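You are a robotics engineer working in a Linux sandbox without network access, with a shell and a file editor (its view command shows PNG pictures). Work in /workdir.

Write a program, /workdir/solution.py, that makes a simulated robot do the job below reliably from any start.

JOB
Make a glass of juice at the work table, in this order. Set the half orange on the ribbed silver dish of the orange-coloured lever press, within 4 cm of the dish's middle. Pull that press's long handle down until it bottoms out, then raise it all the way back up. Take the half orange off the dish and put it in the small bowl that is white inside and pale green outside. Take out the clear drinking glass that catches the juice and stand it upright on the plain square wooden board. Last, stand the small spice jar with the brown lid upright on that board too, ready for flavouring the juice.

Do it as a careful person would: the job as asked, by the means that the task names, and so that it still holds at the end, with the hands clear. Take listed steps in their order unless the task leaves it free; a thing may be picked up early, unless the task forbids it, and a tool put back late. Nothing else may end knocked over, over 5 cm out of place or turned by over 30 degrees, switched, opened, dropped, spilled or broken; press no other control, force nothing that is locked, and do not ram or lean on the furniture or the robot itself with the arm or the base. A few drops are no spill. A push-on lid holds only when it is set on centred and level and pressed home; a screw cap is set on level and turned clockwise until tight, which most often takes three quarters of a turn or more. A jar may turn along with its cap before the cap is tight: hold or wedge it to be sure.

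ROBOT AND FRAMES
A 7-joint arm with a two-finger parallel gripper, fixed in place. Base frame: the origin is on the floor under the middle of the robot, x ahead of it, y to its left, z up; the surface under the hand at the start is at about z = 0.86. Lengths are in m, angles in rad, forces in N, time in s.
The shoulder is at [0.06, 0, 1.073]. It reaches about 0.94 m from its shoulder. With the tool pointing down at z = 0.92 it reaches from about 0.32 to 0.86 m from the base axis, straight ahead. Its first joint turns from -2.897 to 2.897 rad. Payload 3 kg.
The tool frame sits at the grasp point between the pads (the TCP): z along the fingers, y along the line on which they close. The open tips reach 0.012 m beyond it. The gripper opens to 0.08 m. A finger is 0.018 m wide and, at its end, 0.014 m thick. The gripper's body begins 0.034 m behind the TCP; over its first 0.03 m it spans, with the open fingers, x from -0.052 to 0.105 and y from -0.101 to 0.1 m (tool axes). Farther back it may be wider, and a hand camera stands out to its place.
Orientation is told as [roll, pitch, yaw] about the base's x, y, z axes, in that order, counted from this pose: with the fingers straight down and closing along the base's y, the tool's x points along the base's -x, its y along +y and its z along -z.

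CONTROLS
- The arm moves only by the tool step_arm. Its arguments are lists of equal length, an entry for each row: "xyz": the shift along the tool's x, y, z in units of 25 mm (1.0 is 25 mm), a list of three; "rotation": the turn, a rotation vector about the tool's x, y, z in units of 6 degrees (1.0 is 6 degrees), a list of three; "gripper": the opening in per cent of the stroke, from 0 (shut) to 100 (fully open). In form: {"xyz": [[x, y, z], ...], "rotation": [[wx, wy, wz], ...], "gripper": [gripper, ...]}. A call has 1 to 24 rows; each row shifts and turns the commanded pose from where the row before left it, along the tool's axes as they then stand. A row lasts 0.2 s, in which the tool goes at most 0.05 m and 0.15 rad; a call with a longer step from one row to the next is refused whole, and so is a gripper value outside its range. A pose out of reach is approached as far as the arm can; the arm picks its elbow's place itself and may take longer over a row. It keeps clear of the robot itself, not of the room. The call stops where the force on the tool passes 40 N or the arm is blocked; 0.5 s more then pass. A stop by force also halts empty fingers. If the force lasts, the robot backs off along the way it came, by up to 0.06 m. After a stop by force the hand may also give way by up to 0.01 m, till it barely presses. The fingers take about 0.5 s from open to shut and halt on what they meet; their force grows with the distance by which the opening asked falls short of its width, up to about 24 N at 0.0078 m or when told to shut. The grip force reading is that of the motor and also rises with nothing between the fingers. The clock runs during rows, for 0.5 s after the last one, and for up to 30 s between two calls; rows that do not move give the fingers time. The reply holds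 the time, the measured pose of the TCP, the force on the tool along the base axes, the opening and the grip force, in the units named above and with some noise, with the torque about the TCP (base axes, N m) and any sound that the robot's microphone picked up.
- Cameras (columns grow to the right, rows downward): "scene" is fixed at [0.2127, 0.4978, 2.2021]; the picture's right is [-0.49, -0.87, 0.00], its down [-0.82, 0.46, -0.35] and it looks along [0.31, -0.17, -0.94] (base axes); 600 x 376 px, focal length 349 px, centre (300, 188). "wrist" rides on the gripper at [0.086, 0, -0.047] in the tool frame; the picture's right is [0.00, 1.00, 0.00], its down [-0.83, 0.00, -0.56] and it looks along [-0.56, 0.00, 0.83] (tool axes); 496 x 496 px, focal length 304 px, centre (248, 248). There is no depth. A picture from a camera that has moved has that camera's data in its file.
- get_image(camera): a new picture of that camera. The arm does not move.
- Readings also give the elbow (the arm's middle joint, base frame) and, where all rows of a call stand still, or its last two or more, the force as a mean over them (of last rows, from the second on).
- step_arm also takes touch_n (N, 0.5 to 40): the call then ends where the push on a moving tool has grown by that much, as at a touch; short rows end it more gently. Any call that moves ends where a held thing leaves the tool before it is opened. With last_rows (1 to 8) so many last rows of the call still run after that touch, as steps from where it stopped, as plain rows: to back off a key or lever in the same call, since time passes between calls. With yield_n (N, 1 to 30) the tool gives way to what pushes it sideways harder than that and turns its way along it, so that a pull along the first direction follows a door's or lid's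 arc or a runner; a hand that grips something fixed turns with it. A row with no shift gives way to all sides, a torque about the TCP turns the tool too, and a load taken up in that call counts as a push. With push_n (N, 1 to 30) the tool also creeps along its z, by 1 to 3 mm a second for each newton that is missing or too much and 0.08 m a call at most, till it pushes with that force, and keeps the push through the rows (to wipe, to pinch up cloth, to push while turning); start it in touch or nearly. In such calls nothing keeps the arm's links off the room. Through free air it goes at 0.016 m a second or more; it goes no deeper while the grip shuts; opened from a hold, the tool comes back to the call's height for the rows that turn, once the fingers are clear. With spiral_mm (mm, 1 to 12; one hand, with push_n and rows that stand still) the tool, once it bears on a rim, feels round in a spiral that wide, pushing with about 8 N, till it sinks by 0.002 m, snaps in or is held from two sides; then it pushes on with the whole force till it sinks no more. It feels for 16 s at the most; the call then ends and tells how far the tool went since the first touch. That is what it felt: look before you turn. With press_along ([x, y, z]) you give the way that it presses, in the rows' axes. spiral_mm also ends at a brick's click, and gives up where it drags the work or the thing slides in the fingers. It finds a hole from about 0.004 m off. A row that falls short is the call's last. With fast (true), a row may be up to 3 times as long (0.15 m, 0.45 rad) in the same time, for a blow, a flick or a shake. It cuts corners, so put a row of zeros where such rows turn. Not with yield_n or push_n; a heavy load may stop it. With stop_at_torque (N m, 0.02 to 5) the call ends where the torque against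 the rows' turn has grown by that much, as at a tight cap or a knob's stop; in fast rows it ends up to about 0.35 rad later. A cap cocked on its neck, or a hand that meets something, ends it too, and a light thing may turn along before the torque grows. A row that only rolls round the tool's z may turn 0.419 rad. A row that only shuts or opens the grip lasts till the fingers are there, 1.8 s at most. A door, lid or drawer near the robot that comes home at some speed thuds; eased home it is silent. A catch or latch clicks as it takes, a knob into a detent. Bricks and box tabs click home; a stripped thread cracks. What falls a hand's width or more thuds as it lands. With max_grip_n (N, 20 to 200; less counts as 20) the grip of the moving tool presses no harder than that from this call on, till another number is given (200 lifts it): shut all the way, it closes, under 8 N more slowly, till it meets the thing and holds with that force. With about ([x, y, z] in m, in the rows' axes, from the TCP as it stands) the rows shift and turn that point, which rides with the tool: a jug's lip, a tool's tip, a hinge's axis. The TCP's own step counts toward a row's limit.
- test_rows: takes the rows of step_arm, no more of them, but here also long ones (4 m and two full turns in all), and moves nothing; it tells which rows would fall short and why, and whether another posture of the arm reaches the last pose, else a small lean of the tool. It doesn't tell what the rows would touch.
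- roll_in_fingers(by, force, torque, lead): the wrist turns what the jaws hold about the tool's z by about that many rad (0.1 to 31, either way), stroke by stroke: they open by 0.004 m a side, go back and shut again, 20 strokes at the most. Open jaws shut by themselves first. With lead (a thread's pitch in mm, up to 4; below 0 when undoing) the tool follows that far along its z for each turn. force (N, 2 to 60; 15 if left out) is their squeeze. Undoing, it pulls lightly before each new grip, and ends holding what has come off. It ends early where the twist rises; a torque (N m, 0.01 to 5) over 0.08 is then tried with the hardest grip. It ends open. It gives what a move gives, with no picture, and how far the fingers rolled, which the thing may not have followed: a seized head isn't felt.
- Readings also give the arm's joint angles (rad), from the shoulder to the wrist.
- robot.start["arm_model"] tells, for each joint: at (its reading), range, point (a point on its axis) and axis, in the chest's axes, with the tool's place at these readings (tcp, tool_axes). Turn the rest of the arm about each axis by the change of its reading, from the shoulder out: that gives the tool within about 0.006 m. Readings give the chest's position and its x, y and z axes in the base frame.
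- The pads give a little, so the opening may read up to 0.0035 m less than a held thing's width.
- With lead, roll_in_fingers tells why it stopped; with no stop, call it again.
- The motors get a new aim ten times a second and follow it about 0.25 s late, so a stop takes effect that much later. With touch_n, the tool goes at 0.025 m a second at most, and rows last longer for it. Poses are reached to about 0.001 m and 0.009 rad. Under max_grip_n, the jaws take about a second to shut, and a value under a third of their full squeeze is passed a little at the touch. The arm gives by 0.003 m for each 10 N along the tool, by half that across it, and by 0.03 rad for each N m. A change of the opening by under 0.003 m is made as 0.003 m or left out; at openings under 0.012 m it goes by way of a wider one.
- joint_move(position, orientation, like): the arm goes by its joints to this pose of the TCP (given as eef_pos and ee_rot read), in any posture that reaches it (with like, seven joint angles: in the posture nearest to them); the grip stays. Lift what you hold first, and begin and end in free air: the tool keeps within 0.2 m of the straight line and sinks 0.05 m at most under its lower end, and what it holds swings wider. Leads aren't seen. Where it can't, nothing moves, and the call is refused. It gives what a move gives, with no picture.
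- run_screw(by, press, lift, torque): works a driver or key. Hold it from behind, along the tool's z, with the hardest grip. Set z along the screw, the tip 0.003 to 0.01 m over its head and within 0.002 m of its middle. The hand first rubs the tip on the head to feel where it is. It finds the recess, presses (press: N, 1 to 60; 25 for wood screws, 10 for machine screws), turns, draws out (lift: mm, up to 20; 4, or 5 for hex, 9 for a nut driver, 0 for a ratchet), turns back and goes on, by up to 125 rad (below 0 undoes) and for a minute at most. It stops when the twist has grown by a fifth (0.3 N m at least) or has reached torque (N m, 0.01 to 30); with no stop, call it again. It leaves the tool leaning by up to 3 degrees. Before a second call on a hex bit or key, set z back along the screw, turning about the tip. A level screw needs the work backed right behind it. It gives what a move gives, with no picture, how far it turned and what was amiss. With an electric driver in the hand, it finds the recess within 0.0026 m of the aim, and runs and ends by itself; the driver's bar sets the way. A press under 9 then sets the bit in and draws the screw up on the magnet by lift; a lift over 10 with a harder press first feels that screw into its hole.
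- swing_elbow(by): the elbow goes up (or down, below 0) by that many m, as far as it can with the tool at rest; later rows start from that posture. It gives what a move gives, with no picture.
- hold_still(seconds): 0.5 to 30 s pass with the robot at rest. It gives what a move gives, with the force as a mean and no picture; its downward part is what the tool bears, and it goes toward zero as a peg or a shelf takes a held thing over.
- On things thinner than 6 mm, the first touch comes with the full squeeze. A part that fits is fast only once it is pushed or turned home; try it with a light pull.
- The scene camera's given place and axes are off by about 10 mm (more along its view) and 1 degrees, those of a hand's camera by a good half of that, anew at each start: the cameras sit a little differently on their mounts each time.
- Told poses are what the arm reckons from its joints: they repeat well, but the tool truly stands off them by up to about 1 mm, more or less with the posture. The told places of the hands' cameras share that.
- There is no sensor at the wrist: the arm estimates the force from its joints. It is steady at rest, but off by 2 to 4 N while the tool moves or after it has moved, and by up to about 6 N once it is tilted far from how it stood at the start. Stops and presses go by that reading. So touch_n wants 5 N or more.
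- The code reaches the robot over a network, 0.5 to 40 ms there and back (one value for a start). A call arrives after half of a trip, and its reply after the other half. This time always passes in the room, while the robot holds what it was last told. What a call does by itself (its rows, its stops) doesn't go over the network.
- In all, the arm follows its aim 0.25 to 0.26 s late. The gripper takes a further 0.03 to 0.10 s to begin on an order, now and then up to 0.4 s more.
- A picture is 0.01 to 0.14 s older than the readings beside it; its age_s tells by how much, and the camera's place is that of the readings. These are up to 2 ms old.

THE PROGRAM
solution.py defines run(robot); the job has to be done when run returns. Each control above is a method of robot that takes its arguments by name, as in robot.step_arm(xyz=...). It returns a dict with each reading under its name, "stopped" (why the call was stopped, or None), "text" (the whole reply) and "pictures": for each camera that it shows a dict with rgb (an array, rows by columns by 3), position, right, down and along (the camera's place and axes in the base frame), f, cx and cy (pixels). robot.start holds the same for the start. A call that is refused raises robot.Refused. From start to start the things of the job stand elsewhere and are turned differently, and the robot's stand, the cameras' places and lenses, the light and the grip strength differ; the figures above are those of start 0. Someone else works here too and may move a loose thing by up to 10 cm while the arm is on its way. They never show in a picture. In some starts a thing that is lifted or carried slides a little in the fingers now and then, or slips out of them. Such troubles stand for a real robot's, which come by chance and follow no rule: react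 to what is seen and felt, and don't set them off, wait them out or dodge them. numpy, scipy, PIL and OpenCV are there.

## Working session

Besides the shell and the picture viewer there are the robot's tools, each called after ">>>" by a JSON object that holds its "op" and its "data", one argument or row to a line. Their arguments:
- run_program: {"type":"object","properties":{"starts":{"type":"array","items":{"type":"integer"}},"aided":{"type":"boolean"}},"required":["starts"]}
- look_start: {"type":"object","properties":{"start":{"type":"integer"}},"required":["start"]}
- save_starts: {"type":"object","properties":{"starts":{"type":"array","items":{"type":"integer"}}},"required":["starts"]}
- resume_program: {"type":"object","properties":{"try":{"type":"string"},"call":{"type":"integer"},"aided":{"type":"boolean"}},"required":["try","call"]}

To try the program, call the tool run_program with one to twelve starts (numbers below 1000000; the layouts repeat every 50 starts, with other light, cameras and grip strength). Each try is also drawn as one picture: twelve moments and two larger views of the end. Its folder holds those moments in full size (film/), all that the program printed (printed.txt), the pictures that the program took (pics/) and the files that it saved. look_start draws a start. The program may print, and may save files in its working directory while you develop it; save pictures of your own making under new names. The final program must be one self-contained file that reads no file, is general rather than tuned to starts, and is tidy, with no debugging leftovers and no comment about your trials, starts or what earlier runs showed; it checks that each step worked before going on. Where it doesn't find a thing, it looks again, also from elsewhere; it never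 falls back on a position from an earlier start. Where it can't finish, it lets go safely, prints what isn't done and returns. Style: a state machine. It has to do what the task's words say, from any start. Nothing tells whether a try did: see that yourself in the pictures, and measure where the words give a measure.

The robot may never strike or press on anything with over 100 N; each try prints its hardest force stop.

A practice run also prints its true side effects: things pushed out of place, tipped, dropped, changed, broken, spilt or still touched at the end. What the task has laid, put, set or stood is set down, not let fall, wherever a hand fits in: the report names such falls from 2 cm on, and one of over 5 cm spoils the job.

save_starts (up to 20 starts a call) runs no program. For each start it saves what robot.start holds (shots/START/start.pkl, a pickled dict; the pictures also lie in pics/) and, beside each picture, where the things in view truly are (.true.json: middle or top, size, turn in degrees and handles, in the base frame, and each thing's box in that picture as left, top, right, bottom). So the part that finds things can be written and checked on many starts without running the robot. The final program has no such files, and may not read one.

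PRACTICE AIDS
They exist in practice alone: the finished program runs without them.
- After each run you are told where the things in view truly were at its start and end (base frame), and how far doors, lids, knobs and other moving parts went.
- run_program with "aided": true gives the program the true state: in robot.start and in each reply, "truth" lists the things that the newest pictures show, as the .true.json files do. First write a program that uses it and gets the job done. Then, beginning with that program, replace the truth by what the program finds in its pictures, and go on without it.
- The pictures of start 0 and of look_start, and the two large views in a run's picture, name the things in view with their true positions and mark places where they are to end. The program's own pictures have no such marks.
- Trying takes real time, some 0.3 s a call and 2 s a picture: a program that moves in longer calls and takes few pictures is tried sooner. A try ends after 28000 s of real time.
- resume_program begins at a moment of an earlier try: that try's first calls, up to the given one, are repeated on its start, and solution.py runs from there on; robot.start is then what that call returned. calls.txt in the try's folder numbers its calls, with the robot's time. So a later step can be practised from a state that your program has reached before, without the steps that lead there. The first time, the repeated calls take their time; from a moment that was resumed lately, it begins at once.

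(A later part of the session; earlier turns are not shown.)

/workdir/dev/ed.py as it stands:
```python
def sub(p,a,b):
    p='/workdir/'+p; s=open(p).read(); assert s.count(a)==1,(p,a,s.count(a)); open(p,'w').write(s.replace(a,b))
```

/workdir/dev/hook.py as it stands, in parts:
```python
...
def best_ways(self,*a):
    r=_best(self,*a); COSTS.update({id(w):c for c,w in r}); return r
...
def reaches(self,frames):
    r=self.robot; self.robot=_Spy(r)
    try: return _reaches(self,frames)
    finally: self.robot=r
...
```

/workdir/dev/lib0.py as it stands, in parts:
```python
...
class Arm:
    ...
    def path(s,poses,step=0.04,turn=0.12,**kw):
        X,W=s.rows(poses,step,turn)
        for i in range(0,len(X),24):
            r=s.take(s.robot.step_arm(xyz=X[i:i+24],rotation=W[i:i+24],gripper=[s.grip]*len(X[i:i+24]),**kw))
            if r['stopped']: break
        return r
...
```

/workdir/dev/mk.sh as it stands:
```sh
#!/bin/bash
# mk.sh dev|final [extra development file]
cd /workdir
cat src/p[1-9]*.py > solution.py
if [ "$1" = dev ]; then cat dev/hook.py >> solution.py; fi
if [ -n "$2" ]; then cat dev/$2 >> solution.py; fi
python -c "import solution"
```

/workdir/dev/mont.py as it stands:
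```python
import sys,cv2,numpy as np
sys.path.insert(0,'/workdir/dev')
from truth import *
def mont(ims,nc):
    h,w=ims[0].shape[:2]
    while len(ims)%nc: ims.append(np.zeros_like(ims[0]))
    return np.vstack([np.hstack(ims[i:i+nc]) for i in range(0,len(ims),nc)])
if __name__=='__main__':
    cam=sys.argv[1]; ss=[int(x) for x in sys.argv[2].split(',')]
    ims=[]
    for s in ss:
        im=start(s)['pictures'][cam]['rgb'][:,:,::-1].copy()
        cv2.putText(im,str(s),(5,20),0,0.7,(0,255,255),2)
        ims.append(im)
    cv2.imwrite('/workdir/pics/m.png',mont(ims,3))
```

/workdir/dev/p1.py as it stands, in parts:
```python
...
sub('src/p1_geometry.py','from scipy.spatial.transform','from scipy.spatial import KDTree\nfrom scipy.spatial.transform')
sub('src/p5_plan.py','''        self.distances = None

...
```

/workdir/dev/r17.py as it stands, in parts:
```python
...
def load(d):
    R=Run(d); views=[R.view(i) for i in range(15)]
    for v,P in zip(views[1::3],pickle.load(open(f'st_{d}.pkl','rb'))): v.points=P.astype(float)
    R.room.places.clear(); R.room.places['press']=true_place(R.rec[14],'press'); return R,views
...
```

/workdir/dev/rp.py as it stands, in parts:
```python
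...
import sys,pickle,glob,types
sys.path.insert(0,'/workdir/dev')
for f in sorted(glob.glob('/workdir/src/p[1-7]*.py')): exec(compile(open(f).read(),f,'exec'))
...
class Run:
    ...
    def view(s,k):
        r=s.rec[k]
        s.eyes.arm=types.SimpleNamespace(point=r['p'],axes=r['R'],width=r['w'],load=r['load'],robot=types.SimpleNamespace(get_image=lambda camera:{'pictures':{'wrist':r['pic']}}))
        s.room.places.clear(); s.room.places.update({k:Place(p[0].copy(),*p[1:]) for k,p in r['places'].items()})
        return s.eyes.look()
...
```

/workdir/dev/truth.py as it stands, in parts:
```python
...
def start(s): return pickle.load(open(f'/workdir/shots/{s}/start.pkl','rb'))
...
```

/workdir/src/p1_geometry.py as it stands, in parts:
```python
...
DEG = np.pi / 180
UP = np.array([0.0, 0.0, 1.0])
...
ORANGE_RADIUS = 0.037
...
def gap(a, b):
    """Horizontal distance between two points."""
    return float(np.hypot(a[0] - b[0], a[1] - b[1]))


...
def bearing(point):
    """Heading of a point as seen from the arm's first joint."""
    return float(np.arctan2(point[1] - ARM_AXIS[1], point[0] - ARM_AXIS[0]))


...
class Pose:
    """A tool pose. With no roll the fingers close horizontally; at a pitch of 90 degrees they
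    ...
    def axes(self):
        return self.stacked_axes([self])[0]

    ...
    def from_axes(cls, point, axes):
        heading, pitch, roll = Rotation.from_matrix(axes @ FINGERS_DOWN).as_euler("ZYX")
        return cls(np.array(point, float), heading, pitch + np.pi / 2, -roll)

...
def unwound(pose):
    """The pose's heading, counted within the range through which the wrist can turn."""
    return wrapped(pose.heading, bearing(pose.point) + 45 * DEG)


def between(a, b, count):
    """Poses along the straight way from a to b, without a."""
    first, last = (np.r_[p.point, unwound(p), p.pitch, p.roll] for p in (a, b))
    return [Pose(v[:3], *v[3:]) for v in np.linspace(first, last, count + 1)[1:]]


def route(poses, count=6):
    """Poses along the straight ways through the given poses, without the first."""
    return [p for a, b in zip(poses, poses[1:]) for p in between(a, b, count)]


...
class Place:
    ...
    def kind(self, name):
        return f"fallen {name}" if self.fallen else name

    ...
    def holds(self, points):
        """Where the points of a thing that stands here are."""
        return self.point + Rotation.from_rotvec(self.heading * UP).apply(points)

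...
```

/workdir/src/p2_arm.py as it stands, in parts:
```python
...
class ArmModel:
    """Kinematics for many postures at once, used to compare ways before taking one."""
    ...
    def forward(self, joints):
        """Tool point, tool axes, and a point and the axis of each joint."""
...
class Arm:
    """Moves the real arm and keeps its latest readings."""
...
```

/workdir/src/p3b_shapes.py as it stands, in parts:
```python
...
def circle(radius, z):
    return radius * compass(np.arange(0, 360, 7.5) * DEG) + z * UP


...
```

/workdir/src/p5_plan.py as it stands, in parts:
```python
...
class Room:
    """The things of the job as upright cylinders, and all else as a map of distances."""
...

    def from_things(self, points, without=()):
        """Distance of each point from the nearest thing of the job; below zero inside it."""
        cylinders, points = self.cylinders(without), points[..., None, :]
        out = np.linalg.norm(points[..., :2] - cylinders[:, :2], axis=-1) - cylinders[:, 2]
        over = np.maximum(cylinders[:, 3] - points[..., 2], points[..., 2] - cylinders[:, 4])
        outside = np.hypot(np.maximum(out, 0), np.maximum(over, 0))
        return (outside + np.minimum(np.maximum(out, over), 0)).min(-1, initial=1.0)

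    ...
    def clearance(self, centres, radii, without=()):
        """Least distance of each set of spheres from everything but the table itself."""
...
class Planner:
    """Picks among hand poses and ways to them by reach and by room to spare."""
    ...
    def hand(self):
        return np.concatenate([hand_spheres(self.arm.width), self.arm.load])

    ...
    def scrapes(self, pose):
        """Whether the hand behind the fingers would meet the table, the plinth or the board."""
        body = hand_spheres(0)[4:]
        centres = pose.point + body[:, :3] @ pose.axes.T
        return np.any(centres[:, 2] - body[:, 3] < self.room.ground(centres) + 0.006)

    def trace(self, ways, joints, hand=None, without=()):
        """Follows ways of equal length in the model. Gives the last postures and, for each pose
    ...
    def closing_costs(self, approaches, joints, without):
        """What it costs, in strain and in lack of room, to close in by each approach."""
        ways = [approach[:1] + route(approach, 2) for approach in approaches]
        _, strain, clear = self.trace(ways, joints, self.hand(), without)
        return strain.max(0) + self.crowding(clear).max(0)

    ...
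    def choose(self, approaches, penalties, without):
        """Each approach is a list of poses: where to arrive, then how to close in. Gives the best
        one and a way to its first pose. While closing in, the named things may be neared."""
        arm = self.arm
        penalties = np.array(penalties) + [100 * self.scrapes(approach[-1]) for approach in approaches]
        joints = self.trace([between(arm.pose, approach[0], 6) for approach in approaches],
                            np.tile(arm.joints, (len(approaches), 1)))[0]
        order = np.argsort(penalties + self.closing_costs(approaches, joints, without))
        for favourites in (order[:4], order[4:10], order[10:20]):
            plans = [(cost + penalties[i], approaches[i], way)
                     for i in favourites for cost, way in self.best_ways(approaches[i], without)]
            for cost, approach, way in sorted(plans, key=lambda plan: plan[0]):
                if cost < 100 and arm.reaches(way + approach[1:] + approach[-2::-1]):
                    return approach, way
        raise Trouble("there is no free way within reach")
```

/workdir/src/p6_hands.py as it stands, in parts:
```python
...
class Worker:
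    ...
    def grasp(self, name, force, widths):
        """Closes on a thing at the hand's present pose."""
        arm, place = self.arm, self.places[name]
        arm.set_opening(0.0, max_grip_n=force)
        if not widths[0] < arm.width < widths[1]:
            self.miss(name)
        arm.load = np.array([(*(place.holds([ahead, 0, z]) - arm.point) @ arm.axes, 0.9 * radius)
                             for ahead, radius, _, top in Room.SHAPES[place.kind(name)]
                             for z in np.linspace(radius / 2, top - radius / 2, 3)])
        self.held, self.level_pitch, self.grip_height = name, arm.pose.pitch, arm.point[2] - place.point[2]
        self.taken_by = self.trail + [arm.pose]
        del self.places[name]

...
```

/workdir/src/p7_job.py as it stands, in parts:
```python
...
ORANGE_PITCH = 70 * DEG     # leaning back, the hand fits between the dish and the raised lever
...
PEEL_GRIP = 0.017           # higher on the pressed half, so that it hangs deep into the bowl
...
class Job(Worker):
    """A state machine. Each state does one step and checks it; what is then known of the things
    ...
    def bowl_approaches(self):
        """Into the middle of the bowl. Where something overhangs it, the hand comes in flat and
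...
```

```bash
cd /workdir && cat > dev/r43.py <<'E'
from rp import *
import os
START=pickle.load(open('/workdir/shots/20/start.pkl','rb'))
def setup(d):
    R=Run(d); k=max(k for k,r in enumerate(R.rec) if r['tag']=='take_orange'); R.view(k); room=R.room; room.points=R.points; room.places.pop('orange',None)
    l=[l for l,m in zip(R.LOG,R.LOG[1:]) if l[1]=='take_orange' and m[1]!='take_orange'][-1]
    arm=Arm.__new__(Arm); arm.model=ArmModel(START); arm.joints=l[7]; arm.width=l[4]
    tcp,tool,*_=arm.model.forward(l[7][None]); arm.point,arm.axes=tcp[0],tool[0]; arm.pose=Pose.from_axes(arm.point,arm.axes); arm.reaches=lambda f:True
    arm.load=np.array([(*((z-PEEL_GRIP)*UP)@Pose(arm.point,0,ORANGE_PITCH).axes,0.9*ORANGE_RADIUS) for z in (0.0185,)])
    job=Job.__new__(Job); job.arm,job.room,job.places=arm,room,room.places; job.planner=Planner(arm,room); return job
if __name__=='__main__':
  for d in sys.argv[1:]:
    job=setup(d); arm,P=job.arm,job.planner; A,pen=zip(*job.bowl_approaches()); rim=job.places['bowl'].point
    pen=np.array(pen)+[100*P.scrapes(a[-1]) for a in A]
    J=P.trace([between(arm.pose,a[0],6) for a in A],np.tile(arm.joints,(len(A),1)))[0]
    c=pen+P.closing_costs(A,J,('bowl',)); print(d)
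    for i in list(np.argsort(c)[:6])+[i for i in np.argsort(c) if A[i][0].pitch<0.7][:2]:
        a=A[i]; way=a[:1]+route(a,2); _,s,cl=P.trace([way],J[i][None],P.hand(),('bowl',)); k=cl.argmin(); h=P.hand(); cs=way[k].point+h[:,:3]@way[k].axes.T
        each=job.room.clearance(cs[:,None],h[:,3:],('bowl',))
        print('  turn',round((unwound(a[-1])-bearing(rim))/DEG),'pitch',round(a[0].pitch/DEG),'off',round(gap(a[-1].point,rim)*1000),'pen %.1f cost %.1f way %.1f strain %.1f'%(pen[i],c[i],P.best_ways(a,('bowl',))[0][0],s.max()),'clear',np.int32(cl.ravel()*1000),h[each.argmin()].round(3))
E
cd dev && python r43.py 040_start80 040_start67 040_start43 035_start17
```

```text
040_start80
  turn 40 pitch 35 off 21 pen 2.4 cost 16.5 way 14.7 strain 0.0 clear [27  7 -5 -4  0] [-0.001  0.    -0.001  0.033]
  turn 30 pitch 35 off 21 pen 2.4 cost 16.5 way 14.5 strain 0.0 clear [41 11 -5 -3  0] [-0.001  0.    -0.001  0.033]
  turn 20 pitch 35 off 21 pen 2.4 cost 16.5 way 14.5 strain 0.0 clear [34 15 -5 -3  0] [-0.001  0.    -0.001  0.033]
  turn 190 pitch 45 off 0 pen 0.6 cost 103.3 way 205.0 strain 100.2 clear [12  2 15  8  2] [-0.036  0.    -0.06   0.021]
  turn 180 pitch 35 off 21 pen 2.8 cost 104.1 way 202.5 strain 100.1 clear [27 19 14 12 12] [-0.001  0.    -0.001  0.033]
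  turn 190 pitch 45 off 18 pen 2.6 cost 105.2 way 203.8 strain 100.2 clear [24  3 11 15 12] [ 0.    -0.065 -0.125  0.027]
  turn 40 pitch 35 off 21 pen 2.4 cost 16.5 way 14.7 strain 0.0 clear [27  7 -5 -4  0] [-0.001  0.    -0.001  0.033]
  turn 30 pitch 35 off 21 pen 2.4 cost 16.5 way 14.5 strain 0.0 clear [41 11 -5 -3  0] [-0.001  0.    -0.001  0.033]
040_start67
  turn -70 pitch 85 off 0 pen 0.2 cost 14.0 way 15.7 strain 0.0 clear [13 -4 -3  0  0] [ 0.     0.072 -0.08   0.03 ]
  turn -80 pitch 85 off 0 pen 0.2 cost 14.1 way 16.0 strain 0.0 clear [11  2 -3 -4 -4] [-0.036  0.    -0.06   0.021]
  turn 90 pitch 100 off 0 pen 0.5 cost 14.2 way 16.3 strain 0.0 clear [ 8  1 -4  0 -3] [-0.001  0.    -0.001  0.033]
  turn 100 pitch 100 off 0 pen 0.5 cost 14.3 way 15.9 strain 0.0 clear [11 -3 -4  0 -1] [-0.001  0.    -0.001  0.033]
  turn 30 pitch 100 off 0 pen 0.3 cost 14.4 way 15.9 strain 0.4 clear [17  6 -3  0 -2] [-0.001  0.    -0.001  0.033]
  turn 40 pitch 100 off 0 pen 0.3 cost 14.5 way 16.9 strain 0.2 clear [ 8  2 -3  0 -5] [ 0.     0.036 -0.054  0.021]
  turn 180 pitch 35 off 21 pen 2.8 cost 116.3 way 214.7 strain 100.1 clear [24 10  1  2 -2] [ 0.     0.    -0.17   0.047]
  turn 20 pitch 35 off 21 pen 2.4 cost 117.2 way 115.3 strain 0.2 clear [25 -3 -8 -7 -3] [-0.001  0.    -0.001  0.033]
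040_start43
  turn -20 pitch 70 off 0 pen 0.0 cost 2.8 way 3.9 strain 0.0 clear [20  5  1  1  2] [-0.001  0.    -0.001  0.033]
  turn -10 pitch 55 off 0 pen 0.1 cost 2.8 way 3.2 strain 0.0 clear [35 12  1  1  2] [-0.001  0.    -0.001  0.033]
  turn 0 pitch 55 off 0 pen 0.1 cost 2.8 way 3.2 strain 0.0 clear [29  9  1  1  2] [-0.001  0.    -0.001  0.033]
  turn -20 pitch 55 off 0 pen 0.1 cost 2.8 way 3.2 strain 0.0 clear [39 15  1  1  2] [-0.001  0.    -0.001  0.033]
  turn -30 pitch 55 off 0 pen 0.1 cost 2.9 way 3.2 strain 0.0 clear [42 17  1  1  2] [-0.001  0.    -0.001  0.033]
  turn -40 pitch 55 off 0 pen 0.1 cost 2.9 way 3.2 strain 0.0 clear [42 19  1  1  2] [-0.001  0.    -0.001  0.033]
  turn 20 pitch 35 off 21 pen 2.4 cost 3.9 way 1.9 strain 0.3 clear [55 22 14 16 13] [-0.001  0.    -0.001  0.033]
  turn 30 pitch 35 off 21 pen 2.4 cost 4.3 way 2.3 strain 0.0 clear [36 11  7 14 14] [ 0.    -0.072 -0.08   0.03 ]
035_start17
  turn -50 pitch 55 off 0 pen 0.1 cost 2.6 way 3.2 strain 0.0 clear [23 11  3  7 12] [-0.001  0.    -0.001  0.033]
  turn -40 pitch 45 off 0 pen 0.2 cost 2.9 way 3.1 strain 0.1 clear [36 17  2  4  9] [ 0.    -0.039  0.003  0.009]
  turn -40 pitch 55 off 0 pen 0.1 cost 3.0 way 3.3 strain 0.0 clear [34 12  0  1  6] [ 0.    -0.045 -0.022  0.013]
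  turn 20 pitch 100 off 0 pen 0.3 cost 3.2 way 4.9 strain 0.7 clear [18  7  5  7  5] [-0.001  0.    -0.001  0.033]
  turn 130 pitch 130 off 0 pen 1.4 cost 3.8 way 5.0 strain 0.0 clear [ 8 19  3  7 13] [-0.001  0.    -0.001  0.033]
  turn -50 pitch 55 off 15 pen 2.1 cost 3.9 way 3.2 strain 0.0 clear [15 20  8  9 12] [-0.001  0.    -0.001  0.033]
  turn -40 pitch 35 off 21 pen 2.4 cost 105.1 way 4.2 strain 101.0 clear [31 34  8  9 12] [-0.001  0.    -0.001  0.033]
  turn -30 pitch 35 off 21 pen 2.4 cost 105.8 way 3.8 strain 101.0 clear [56 29  3  5  9] [ 0.    -0.039  0.003  0.009]
```

```bash
cd /workdir && cat > /tmp/e.py <<'E'
import sys; sys.path.insert(0,'/workdir/dev')
from ed import sub
sub('src/p5_plan.py','''    def from_things(self, points, without=()):''','''    def filling(self, name):
        """Spheres that roughly fill a thing, as pairs of middle and radius."""
        place = self.places[name]
        if name == "orange":
            return [(middle, 0.02) for middle in place.holds(circle(0.017, 0.016)[::8])]
        return [(place.holds([ahead, 0, z]), 0.9 * radius)
                for ahead, radius, _, top in self.SHAPES[place.kind(name)]
                for z in np.linspace(radius / 2, top - radius / 2, 3)]

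    def from_things(self, points, without=()):''')
sub('src/p6_hands.py','''        arm.load = np.array([(*(place.holds([ahead, 0, z]) - arm.point) @ arm.axes, 0.9 * radius)
                             for ahead, radius, _, top in Room.SHAPES[place.kind(name)]
                             for z in np.linspace(radius / 2, top - radius / 2, 3)])
''','''        arm.load = np.array([(*(middle - arm.point) @ arm.axes, radius)
                             for middle, radius in self.room.filling(name)])
''')
sub('src/p5_plan.py','''        for favourites in (order[:4], order[4:10], order[10:20]):
            plans = [(cost + penalties[i], approaches[i], way)
                     for i in favourites for cost, way in self.best_ways(approaches[i], without)]
            for cost, approach, way in sorted(plans, key=lambda plan: plan[0]):
                if cost < 100 and arm.reaches(way + approach[1:] + approach[-2::-1]):
                    return approach, way
''','''        plans = []
        for favourites, limit in ((order[:4], 10), (order[4:10], 10), (order[10:24], 100)):
            plans += [(cost + penalties[i], approaches[i], way)
                      for i in favourites for cost, way in self.best_ways(approaches[i], without)]
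            plans.sort(key=lambda plan: plan[0])
            while plans and plans[0][0] < limit:
                _, approach, way = plans.pop(0)
                if arm.reaches(way + approach[1:] + approach[-2::-1]):
                    return approach, way
''')
sub('dev/r43.py','''np.array([(*((z-PEEL_GRIP)*UP)@Pose(arm.point,0,ORANGE_PITCH).axes,0.9*ORANGE_RADIUS) for z in (0.0185,)])''','''np.array([(*(m-PEEL_GRIP*UP)@Pose(arm.point,0,ORANGE_PITCH).axes,0.02) for m in circle(0.017,0.016)[::8]])''')
sub('dev/r43.py','''list(np.argsort(c)[:6])+[i for i in np.argsort(c) if A[i][0].pitch<0.7][:2]''','''np.argsort(c)[:3]''')
E
python /tmp/e.py && bash dev/mk.sh dev && cd dev && python r43.py 040_start80 039_start80 040_start67 040_start43 040_start52 039_start70 040_start71
```

```text
040_start80
  turn 190 pitch 45 off 0 pen 0.6 cost 103.3 way 205.0 strain 100.2 clear [12  2 15  8  2] [-0.036  0.    -0.06   0.021]
  turn 180 pitch 35 off 21 pen 2.8 cost 104.1 way 202.5 strain 100.1 clear [27 19 14 12 12] [-0.016  0.     0.007  0.02 ]
  turn 190 pitch 45 off 18 pen 2.6 cost 105.2 way 203.8 strain 100.2 clear [24  3 11 15 12] [ 0.    -0.065 -0.125  0.027]
039_start80
  turn 20 pitch 35 off 21 pen 2.4 cost 15.7 way 13.7 strain 0.0 clear [34 15 -1  0  0] [-0.016  0.     0.007  0.02 ]
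  turn -10 pitch 45 off 18 pen 2.2 cost 15.7 way 13.9 strain 0.0 clear [40  4 -2 -2 -1] [-0.016  0.     0.007  0.02 ]
  turn -20 pitch 45 off 18 pen 2.2 cost 15.7 way 13.9 strain 0.0 clear [38  1 -2 -2 -1] [-0.016  0.     0.007  0.02 ]
040_start67
  turn -70 pitch 85 off 0 pen 0.2 cost 14.0 way 15.8 strain 0.0 clear [13 -4 -4  0  0] [ 0.016  0.    -0.005  0.02 ]
  turn 90 pitch 100 off 0 pen 0.5 cost 14.0 way 16.1 strain 0.0 clear [ 8  1  0  0 -3] [ 0.     0.012 -0.054  0.021]
  turn -80 pitch 85 off 0 pen 0.2 cost 14.1 way 16.0 strain 0.0 clear [11  7 -2 -4 -4] [-0.036  0.    -0.06   0.021]
040_start43
  turn -10 pitch 55 off 0 pen 0.1 cost 3.0 way 3.3 strain 0.0 clear [33 11  0  0  1] [-0.016  0.     0.007  0.02 ]
  turn 0 pitch 55 off 0 pen 0.1 cost 3.0 way 3.4 strain 0.0 clear [28  7  0  0  1] [-0.008 -0.015  0.004  0.02 ]
  turn 10 pitch 45 off 18 pen 2.2 cost 3.1 way 1.3 strain 0.0 clear [51 18 16 15 15] [-0.008 -0.015  0.004  0.02 ]
040_start52
  turn -20 pitch 45 off 0 pen 0.2 cost 0.7 way 1.2 strain 0.0 clear [26 26 20 24 29] [ 0.    -0.084 -0.054  0.021]
  turn 30 pitch 70 off 0 pen 0.0 cost 0.8 way 1.3 strain 0.0 clear [28 20 17 22 23] [ 0.    -0.036 -0.08   0.03 ]
  turn 20 pitch 70 off 0 pen 0.0 cost 0.8 way 1.5 strain 0.0 clear [33 20 19 19 16] [ 0.    -0.065 -0.125  0.027]
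039_start70
  turn 40 pitch 45 off 0 pen 0.2 cost 3.0 way 2.4 strain 0.0 clear [33 11  1  2  2] [ 0.     0.084 -0.054  0.021]
  turn 50 pitch 45 off 0 pen 0.3 cost 3.0 way 4.7 strain 0.0 clear [11  1 10 14  7] [ 0.    -0.072 -0.08   0.03 ]
  turn -90 pitch 115 off 0 pen 0.8 cost 3.7 way 5.3 strain 0.0 clear [12 19  0  0  0] [ 0.     0.    -0.21   0.053]
040_start71
  turn 0 pitch 55 off 0 pen 0.1 cost 0.2 way 1.6 strain 0.0 clear [37 29 30 31 32] [ 0.    -0.084 -0.054  0.021]
  turn -10 pitch 55 off 0 pen 0.1 cost 0.4 way 1.5 strain 0.0 clear [23 37 30 36 38] [ 0.     0.072 -0.08   0.03 ]
  turn 0 pitch 45 off 0 pen 0.2 cost 0.4 way 0.7 strain 0.0 clear [37 25 29 29 30] [ 0.    -0.084 -0.054  0.021]
```

```bash
cd /workdir && ls && ls dev src && wc -l src/* && cat dev/mk.sh && cat dev/r43.py
```

```text
dev
pics
runs
shots
solution.py
src
start0
dev:
B.pkl
B2.pkl
B3.pkl
C.pkl
T50.pkl
b.pkl
c1.py
cal.py
creep.py
e1.py
e2.py
e3.py
e4.py
e5.py
e6.py
e7.py
e8.py
ed.py
f1.py
f2.py
fault_full.py
fault_sample.py
gl.py
hook.py
k1.py
k2.py
l1.py
l2.py
l3.py
l4.py
l5.py
ld.py
lg.py
lib0.py
mk.sh
mont.py
o1.txt
p1.py
p3b_v1.txt
p6_old.txt
pk.py
pl.sh
r1.py
r10.py
r11.py
r12.py
r13.py
r14.py
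r15.py
r16.py
r17.py
r18.py
r19.py
r2.py
r20.py
r21.py
r22.py
r23.py
r24.py
r25.py
r26.py
r27.py
r28.py
r29.py
r3.py
r30.py
r31.py
r32.py
r33.py
r34.py
r35.py
r36.py
r37.py
r38.py
r39.py
r4.py
r40.py
r41.py
r42.py
r43.py
r5.py
r6.py
r7.py
r8.py
r9.py
rect.py
rp.py
rv.py
s1.py
s10.py
s11.py
s2.py
s3.py
s4.py
s5.py
s6.py
s7.py
s8.py
s9.py
sim.py
src_033
st_028_start30.pkl
st_028_start41.pkl
st_028_start5.pkl
st_028_start7.pkl
st_029_start10.pkl
st_029_start11.pkl
st_029_start12.pkl
st_029_start13.pkl
st_029_start15.pkl
st_029_start16.pkl
st_029_start19.pkl
st_029_start21.pkl
st_029_start22.pkl
st_029_start23.pkl
st_029_start25.pkl
st_029_start8.pkl
st_030_start26.pkl
st_030_start27.pkl
st_030_start29.pkl
st_030_start32.pkl
st_030_start33.pkl
st_031_start26.pkl
st_031_start32.pkl
st_032_start13.pkl
st_032_start22.pkl
st_032_start27.pkl
st_032_start29.pkl
st_032_start33.pkl
st_032_start35.pkl
st_032_start37.pkl
st_032_start38.pkl
st_033_start17.pkl
st_033_start28.pkl
st_033_start3.pkl
st_033_start39.pkl
st_033_start40.pkl
st_033_start42.pkl
st_033_start43.pkl
st_033_start44.pkl
st_033_start45.pkl
st_033_start46.pkl
st_033_start47.pkl
st_033_start48.pkl
st_034_start20.pkl
t1.py
t10.py
t11.py
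t12.py
t13.py
t14.py
t15.py
t2.py
t3.py
t4.py
t5.py
t6.py
t7.py
t8.py
t9.py
truth.py
v1.py
v2.py

src:
p1_geometry.py
p2_arm.py
p3_views.py
p3b_shapes.py
p4_eyes.py
p5_plan.py
p6_hands.py
p7_job.py
  158 src/p1_geometry.py
  180 src/p2_arm.py
  174 src/p3_views.py
  218 src/p3b_shapes.py
  128 src/p4_eyes.py
  203 src/p5_plan.py
  182 src/p6_hands.py
  409 src/p7_job.py
 1652 total
#!/bin/bash
# mk.sh dev|final [extra development file]
cd /workdir
cat src/p[1-9]*.py > solution.py
if [ "$1" = dev ]; then cat dev/hook.py >> solution.py; fi
if [ -n "$2" ]; then cat dev/$2 >> solution.py; fi
python -c "import solution"
from rp import *
import os
START=pickle.load(open('/workdir/shots/20/start.pkl','rb'))
def setup(d):
    R=Run(d); k=max(k for k,r in enumerate(R.rec) if r['tag']=='take_orange'); R.view(k); room=R.room; room.points=R.points; room.places.pop('orange',None)
    l=[l for l,m in zip(R.LOG,R.LOG[1:]) if l[1]=='take_orange' and m[1]!='take_orange'][-1]
    arm=Arm.__new__(Arm); arm.model=ArmModel(START); arm.joints=l[7]; arm.width=l[4]
    tcp,tool,*_=arm.model.forward(l[7][None]); arm.point,arm.axes=tcp[0],tool[0]; arm.pose=Pose.from_axes(arm.point,arm.axes); arm.reaches=lambda f:True
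    arm.load=np.array([(*(m-PEEL_GRIP*UP)@Pose(arm.point,0,ORANGE_PITCH).axes,0.02) for m in circle(0.017,0.016)[::8]])
    job=Job.__new__(Job); job.arm,job.room,job.places=arm,room,room.places; job.planner=Planner(arm,room); return job
if __name__=='__main__':
  for d in sys.argv[1:]:
    job=setup(d); arm,P=job.arm,job.planner; A,pen=zip(*job.bowl_approaches()); rim=job.places['bowl'].point
    pen=np.array(pen)+[100*P.scrapes(a[-1]) for a in A]
    J=P.trace([between(arm.pose,a[0],6) for a in A],np.tile(arm.joints,(len(A),1)))[0]
    c=pen+P.closing_costs(A,J,('bowl',)); print(d)
    for i in np.argsort(c)[:3]:
        a=A[i]; way=a[:1]+route(a,2); _,s,cl=P.trace([way],J[i][None],P.hand(),('bowl',)); k=cl.argmin(); h=P.hand(); cs=way[k].point+h[:,:3]@way[k].axes.T
        each=job.room.clearance(cs[:,None],h[:,3:],('bowl',))
        print('  turn',round((unwound(a[-1])-bearing(rim))/DEG),'pitch',round(a[0].pitch/DEG),'off',round(gap(a[-1].point,rim)*1000),'pen %.1f cost %.1f way %.1f strain %.1f'%(pen[i],c[i],P.best_ways(a,('bowl',))[0][0],s.max()),'clear',np.int32(cl.ravel()*1000),h[each.argmin()].round(3))
```

```bash
cd /workdir && cat src/p5_plan* src/p6_hands*
```

```text
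# ---------------------------------------------------------------------------------------------
# What stands on the table, and ways between those things
# ---------------------------------------------------------------------------------------------
class Room:
    """The things of the job as upright cylinders, and all else as a map of distances."""
    CORNER, CELL, CELLS = np.array([-0.2, -1.1, TABLE - 0.02]), 0.008, (175, 280, 80)
    # Cylinders: ahead of the thing's middle, radius, foot and top above the thing's own foot.
    SHAPES = {
        "orange": [(0, ORANGE_RADIUS, 0, ORANGE_RADIUS)],
        "fallen orange": [(0, ORANGE_RADIUS, 0, ORANGE_RADIUS)],
        "fallen jar": [(ahead, JAR_RADIUS, 0, 2 * JAR_RADIUS) for ahead in (0.01, 0.035, 0.06)],
        "bowl": [(0, BOWL_RADIUS, 0, BOWL_HEIGHT)],
        "jar": [(0, JAR_RADIUS, 0, JAR_HEIGHT)],
        "glass": [(0, GLASS_RADIUS, 0, GLASS_HEIGHT)],
        "dish": [(0, DISH_RADIUS, 0.135, 0.169)],
        "press": [(0.08, 0.035, 0, 0.235)],
        "lever": [(0.085, 0.045, 0.255, 0.35), (0.12, 0.022, 0.28, 0.37),
                  (0.16, 0.022, 0.35, 0.42), (0.188, 0.022, 0.39, 0.49)],
    }

    def __init__(self):
        self.places = {}
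        self.points = np.zeros((0, 3))
        self.distances = None
        self.void = KDTree(np.zeros((0, 2)))  # where lines of sight passed beside the table

    def cylinders(self, without=()):
        """Rows of x, y, radius, foot and top."""
        rows = []
        for name, place in self.places.items():
            for part in {"press": ("press", "dish", "lever"), "board": ()}.get(name, (name,)):
                if part not in without:
                    rows += [(*place.local(ahead, 0, 0)[:2], radius, *(place.point[2] + [foot, top]))
                             for ahead, radius, foot, top in self.SHAPES[place.kind(part)]]
        return np.array(rows).reshape(-1, 5)

    def filling(self, name):
        """Spheres that roughly fill a thing, as pairs of middle and radius."""
        place = self.places[name]
        if name == "orange":
            return [(middle, 0.02) for middle in place.holds(circle(0.017, 0.016)[::8])]
        return [(place.holds([ahead, 0, z]), 0.9 * radius)
                for ahead, radius, _, top in self.SHAPES[place.kind(name)]
                for z in np.linspace(radius / 2, top - radius / 2, 3)]

    def from_things(self, points, without=()):
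        """Distance of each point from the nearest thing of the job; below zero inside it."""
        cylinders, points = self.cylinders(without), points[..., None, :]
        out = np.linalg.norm(points[..., :2] - cylinders[:, :2], axis=-1) - cylinders[:, 2]
        over = np.maximum(cylinders[:, 3] - points[..., 2], points[..., 2] - cylinders[:, 4])
        outside = np.hypot(np.maximum(out, 0), np.maximum(over, 0))
        return (outside + np.minimum(np.maximum(out, over), 0)).min(-1, initial=1.0)

    def ground(self, points):
        """The height of what a thing at each point stands on."""
        heights = np.full(points.shape[:-1], TABLE)
        for name, corners, top in (("press", PLINTH, PLINTH_TOP), ("board", BOARD_EDGE, BOARD_TOP)):
            if name in self.places:
                heights = np.where(self.places[name].covers(corners, points), top, heights)
        return heights[()]

    def seats(self):
        """Where the foot of the half orange is when it lies on the dish or in the bowl."""
        return [at_height(self.places[name].point, z)
                for name, z in (("press", DISH_TOP), ("bowl", BOWL_SEAT)) if name in self.places]

    def add_view(self, view):
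        """Takes in the clutter that a view's measured points show, and where the table ends."""
        points = view.points
        raised = (points[:, 2] > TABLE + 0.028) & (np.hypot(*(points - ARM_AXIS).T[:2]) > 0.2)
        self.points, self.distances = np.r_[self.points, points[raised]], None
        rays = points[points[:, 2] < TABLE - 0.08] - view.place
        passing = view.place + rays * (TABLE - view.place[2]) / rays[:, 2:]
        self.void = KDTree(np.r_[self.void.data, passing[:, :2]])

    def brink(self, points):
        """From 0 to 1: how near to the table's edge, or beyond it, the points are."""
        distances = self.void.query(points[..., :2], k=[60], distance_upper_bound=0.2)[0][..., 0]
        return np.maximum(0, 1 - distances / 0.2)

    def note(self, name, place):
        """Records where a thing is; what was seen of it there no longer counts as clutter."""
        if name == "press" and gap(*(self.places.get(n, place).point for n in ("glass", "press"))) < 0.02:
            self.places["glass"] = Place(at_height(place.point, PLINTH_TOP))  # it stands in the press
        self.places[name] = place
        own = self.from_things(self.points) < 0.022
        if own.any():
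            self.points, self.distances = self.points[~own], None

    def clearance(self, centres, radii, without=()):
        """Least distance of each set of spheres from everything but the table itself."""
        if self.distances is None:
            edges = [low + self.CELL * (np.arange(n + 1) - 0.5) for low, n in zip(self.CORNER, self.CELLS)]
            solid = np.histogramdd(self.points, edges)[0] >= 3
            for _ in range(2):  # what is seen from above has some thickness
                solid[..., :-1] |= solid[..., 1:].copy()
            self.distances = distance_transform_edt(~solid, self.CELL)
        cells = np.moveaxis((centres - self.CORNER) / self.CELL, -1, 0)
        clutter = map_coordinates(self.distances, cells, order=1, mode="nearest")
        return (np.minimum(clutter, self.from_things(centres, without)) - radii).min(-1)


class Planner:
    """Picks among hand poses and ways to them by reach and by room to spare."""
    ROOMY, EASY = 0.035, 0.4
    OVERLAP = 0.006  # that the coarse shapes of hand and things may show without a touch

    def __init__(self, arm, room):
        self.arm, self.room = arm, room
        self.blocked = np.zeros((0, 3))  # where the tool has been stopped on its way

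    def hand(self):
        return np.concatenate([hand_spheres(self.arm.width), self.arm.load])

    def room_at(self, pose):
        hand = self.hand()
        return self.room.clearance(pose.point + hand[:, :3] @ pose.axes.T, hand[:, 3])

    def stride(self, pose):
        """The less room the hand has, the slower it goes."""
        return np.clip(0.5 * self.room_at(pose), 0.009, 0.03 if len(self.arm.load) else 0.04)

    def scrapes(self, pose):
        """Whether the hand behind the fingers would meet the table, the plinth or the board."""
        body = hand_spheres(0)[4:]
        centres = pose.point + body[:, :3] @ pose.axes.T
        return np.any(centres[:, 2] - body[:, 3] < self.room.ground(centres) + 0.006)

    def trace(self, ways, joints, hand=None, without=()):
        """Follows ways of equal length in the model. Gives the last postures and, for each pose
        on the way, the strain on the joints and the hand's clearance."""
        model, strain, clear = self.arm.model, [], []
        for poses in zip(*ways):
            points, axes = np.array([p.point for p in poses]), Pose.stacked_axes(poses)
            joints, miss = model.approach(joints, points, axes)
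            tight = np.maximum(0, 1 - model.slack(joints) / self.EASY)
            strain.append(tight ** 2 + 100 * (miss > 0.002))
            free = np.linalg.norm(points[:, None] - self.blocked, axis=-1).min(1, initial=1) - 0.03
            clear.append(free if hand is None else
                         np.minimum(free, self.room.clearance(*model.spheres(joints, hand), without)))
        return joints, np.array(strain), np.array(clear)

    def crowding(self, clear):
        tight = np.maximum(0, 1 - clear / self.ROOMY)
        return 3 * tight ** 2 + 10 * (clear < 0) + 100 * (clear < -self.OVERLAP)

    def detours(self, start, end):
        """Ways from start to end, each by one point between, with a cost for their length."""
        first, last = bearing(start.point), bearing(end.point)
        middles = [(start.point + end.point) / 2]
        middles += [ARM_AXIS + radius * compass(heading) for radius in (0.30, 0.40, 0.52)
                    for heading in (first, (first + last) / 2, last, last + 0.3 * np.sign(last - first))]
        ways, costs = [], []
        for middle, rise, share in product(middles, (0, 0.05, 0.13), (0.5, 1.0)):
            height = max(start.point[2], end.point[2]) + rise
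            turned = between(start, end, 2)[int(share)]
            via = turned.shifted(at_height(middle, height) - turned.point)
            way = [start.at(start.point[2] + rise), via, end.at(end.point[2] + rise), end]
            length = sum(np.linalg.norm(a.point - b.point) for a, b in zip([start] + way, way))
            ways.append(way)
            costs.append(length + 2 * rise)
        return ways, costs

    def closing_costs(self, approaches, joints, without):
        """What it costs, in strain and in lack of room, to close in by each approach."""
        ways = [approach[:1] + route(approach, 2) for approach in approaches]
        _, strain, clear = self.trace(ways, joints, self.hand(), without)
        return strain.max(0) + self.crowding(clear).max(0)

    def best_ways(self, approach, without):
        """The few best ways to an approach, as pairs of cost and poses."""
        arm, hand = self.arm, self.hand()
        corners, lengths = self.detours(arm.pose, approach[0])
        ways = [between(arm.pose, c[0], 2) + route(c[:3], 7) + between(c[2], c[3], 3) for c in corners]
        joints, strain, clear = self.trace(ways, np.tile(arm.joints, (len(ways), 1)), hand)
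        here = self.trace([[arm.pose]], arm.joints[None], hand)[2].min()
        crowding = self.crowding(np.where(clear < here - 0.001, clear, np.maximum(clear, 0)))
        costs = lengths + strain.max(0) + crowding.max(0) + crowding.mean(0)
        costs += self.closing_costs([approach] * len(ways), joints, without)
        if len(arm.load):  # things are carried over the table, not past its edge
            costs += 3 * self.room.brink(np.array([[pose.point for pose in way] for way in ways])).mean(1)
        return [(costs[i], ways[i]) for i in np.argsort(costs)[:3]]

    def choose(self, approaches, penalties, without):
        """Each approach is a list of poses: where to arrive, then how to close in. Gives the best
        one and a way to its first pose. While closing in, the named things may be neared."""
        arm = self.arm
        penalties = np.array(penalties) + [100 * self.scrapes(approach[-1]) for approach in approaches]
        joints = self.trace([between(arm.pose, approach[0], 6) for approach in approaches],
                            np.tile(arm.joints, (len(approaches), 1)))[0]
        order = np.argsort(penalties + self.closing_costs(approaches, joints, without))
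        plans = []
        for favourites, limit in ((order[:4], 10), (order[4:10], 10), (order[10:24], 100)):
            plans += [(cost + penalties[i], approaches[i], way)
                      for i in favourites for cost, way in self.best_ways(approaches[i], without)]
            plans.sort(key=lambda plan: plan[0])
            while plans and plans[0][0] < limit:
                _, approach, way = plans.pop(0)
                if arm.reaches(way + approach[1:] + approach[-2::-1]):
                    return approach, way
        raise Trouble("there is no free way within reach")


# ---------------------------------------------------------------------------------------------
# Looking at things, taking them and setting them down
# ---------------------------------------------------------------------------------------------
TURNS = np.arange(-105, 200, 15) * DEG  # headings that the wrist can take, from the arm's bearing


def triple(middle):
    """Three poses a few centimetres apart, whose pictures give depth."""
    return [middle.shifted(-0.05 * compass(middle.heading + np.pi / 2)), middle,
            middle.shifted(0.05 * compass(middle.heading))]


class Worker:
    """The skills that the job is made of. Each raises Trouble where it fails."""

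    def __init__(self, robot):
        self.arm = Arm(robot)
        self.room = Room()
        self.places = self.room.places
        self.eyes = Eyes(self.arm, self.room)
        self.planner = Planner(self.arm, self.room)
        self.trail = []         # the poses by which the hand came in from free air
        self.missing = []       # things that have to be looked for
        self.doubted = {}       # where things were thought to be when a poor view set off a search
        self.held = None
        self.level_pitch = 0.0  # the hand's pitch at which the held thing is the right way up
        self.grip_height = 0.0  # of the grip above the held thing's foot, at that pitch
        self.taken_by = []      # the poses by which the held thing was reached

    # ----- moving ----------------------------------------------------------------------------
    def move(self, poses, to_touch=False, **options):
        """Moves through poses. A thing that has only shifted in the fingers is carried on."""
        arm = self.arm
        for _ in range(3):
            first, stopped = arm.pose, arm.travel(poses, **options)
            if self.held and not arm.holds_something():
                raise Trouble(f"the {self.held} has left the fingers")
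            if not stopped:
                return
            if "left the tool" not in stopped:
                if to_touch and not arm.short:
                    return
                raise Blocked(stopped)
            way = np.array([pose.point for pose in [first] + poses])
            away, legs = np.linalg.norm(way - arm.point, axis=1), np.linalg.norm(np.diff(way.T), axis=0)
            poses = poses[np.argmin(away[:-1] + away[1:] - legs):]  # on from the leg that the arm is on
        raise Trouble(stopped)

    def go_to_best(self, options, without=()):
        """Goes by a free way to the first pose of the best of the (approach, penalty) options."""
        approach, way = self.planner.choose(*zip(*options), without)
        try:
            self.move(way, stride=self.planner.stride)
        except Blocked:
            self.planner.blocked = np.r_[self.planner.blocked, [self.arm.point]]
            raise
        return approach

    def go_to(self, pose):
        self.go_to_best([([pose, pose], 0)])

    def close_in(self, pose, **options):
        """Moves on among things and remembers the way back."""
        self.trail.append(self.arm.pose)
        self.move([pose], **options)

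    def back_out(self):
        try:
            if self.trail:
                self.move(self.trail[::-1], stride=0.018)
            self.trail = []
        except Trouble:
            self.trail = self.trail[:self.arm.nearest(self.trail) + 1]
            if self.arm.short:
                self.step_aside()
            raise

    def step_aside(self):
        """Where the way back is out of reach, moves it and the hand a little to one side."""
        raised, sides = self.arm.pose.shifted(0.03 * UP), 0.03 * compass(np.arange(0, 360, 45) * DEG)
        for side in sorted(sides, key=lambda side: -self.planner.room_at(raised.shifted(side))):
            if self.arm.reaches([raised.shifted(side)]):
                self.trail = [pose.shifted(side) for pose in self.trail]
                self.move([raised.shifted(side)], stride=0.004, touch_n=8)
                return

    # ----- looking ---------------------------------------------------------------------------
    def views_from(self, poses):
        views = []
        for pose in poses:
            self.move([pose])
            views.append(self.eyes.look())
        return views

    def sweep(self, bearings, radius):
        """Triples of views from high above the table."""
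        stations = [triple(Pose.for_camera(ARM_AXIS + radius * compass(heading) + 1.44 * UP,
                                           heading + 170 * DEG, 136 * DEG))
                    for heading in np.array(bearings) * DEG]
        if bearing(self.arm.point) < 0:
            stations.reverse()
        if len(self.room.points):
            self.go_to(stations[0][0])
        return [self.views_from(station) for station in stations]

    def look_at(self, point, avoid=()):
        """A triple of views of a point and what is round it, from none of the headings to avoid."""
        pitches = [self.taken_by[-1].pitch] if self.held else np.array([105, 130, 150]) * DEG
        options = []
        for turn, pitch, (distance, penalty) in product(TURNS, pitches, ((0.42, 0), (0.34, 1.5))):
            heading = bearing(point) + turn
            sight = Pose(point, heading, pitch - 20 * DEG).axes[:, 2]
            pose = Pose.for_camera(point - distance * sight, heading, pitch)
            penalty += 3 * sum(np.cos(heading - other) > 0.6 for other in avoid)
            options.append((triple(pose), penalty + 2 * bool(self.held) * self.room.brink(pose.point)))
        views = self.views_from(self.go_to_best(options))
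        self.eyes.measure_depth(views)
        return views

    def miss(self, name):
        self.missing.append(name)
        raise Trouble(f"the {name} is not where it was")

    def see(self, name, *views):
        """Renews a thing's place from views of it and tells by how much that has changed."""
        place, belief = self.eyes.recheck(name, views)
        if belief < 1:
            self.doubt(name)
            return np.zeros(3)
        shift = place.point - self.places[name].point
        self.room.note(name, place)
        return shift

    def watch(self, name):
        """A glance from close by, where only part of the thing may show, that it is still there."""
        view = self.eyes.look()
        place, belief = self.eyes.recheck(name, [view])
        if belief < 0.7 or gap(place.point, self.places[name].point) > 0.012:
            self.doubt(name)
        return view

    def doubt(self, name):
        """A poor view sets off a search, but not again if that bears the thing's place out."""
        point = self.places[name].point
        if name not in self.doubted or gap(self.doubted[name], point) > 0.012:
            self.doubted[name] = point
            self.miss(name)

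    def arrive(self, name, options, without=()):
        """Goes to where work on a thing begins and aims the rest of the approach by a look at it."""
        approach = self.go_to_best(options, without)
        shift = self.see(name, self.eyes.look())
        if np.linalg.norm(shift) > 0.015:
            raise Trouble(f"the {name} has shifted")
        return [pose.shifted(shift) for pose in approach[1:]]

    # ----- handling --------------------------------------------------------------------------
    def grasp(self, name, force, widths):
        """Closes on a thing at the hand's present pose."""
        arm, place = self.arm, self.places[name]
        arm.set_opening(0.0, max_grip_n=force)
        if not widths[0] < arm.width < widths[1]:
            self.miss(name)
        arm.load = np.array([(*(middle - arm.point) @ arm.axes, radius)
                             for middle, radius in self.room.filling(name)])
        self.held, self.level_pitch, self.grip_height = name, arm.pose.pitch, arm.point[2] - place.point[2]
        self.taken_by = self.trail + [arm.pose]
        del self.places[name]

    def set_down(self, pose, deeper):
        """Lowers the held thing until it stands, which is early if it has slid in the fingers."""
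        self.close_in(pose.shifted(0.02 * UP), to_touch=True, stride=0.004, touch_n=7)
        if self.arm.stopped:
            self.move([self.arm.pose.shifted(0.005 * UP)], stride=0.004)
        self.close_in(pose.shifted(-deeper * UP), to_touch=True, stride=0.0012, touch_n=6)

    def let_go(self, foot, opening=STROKE):
        self.arm.set_opening(opening)
        self.room.note(self.held, Place(foot))
        self.held, self.doubted, self.arm.load = None, {}, NO_LOAD
```

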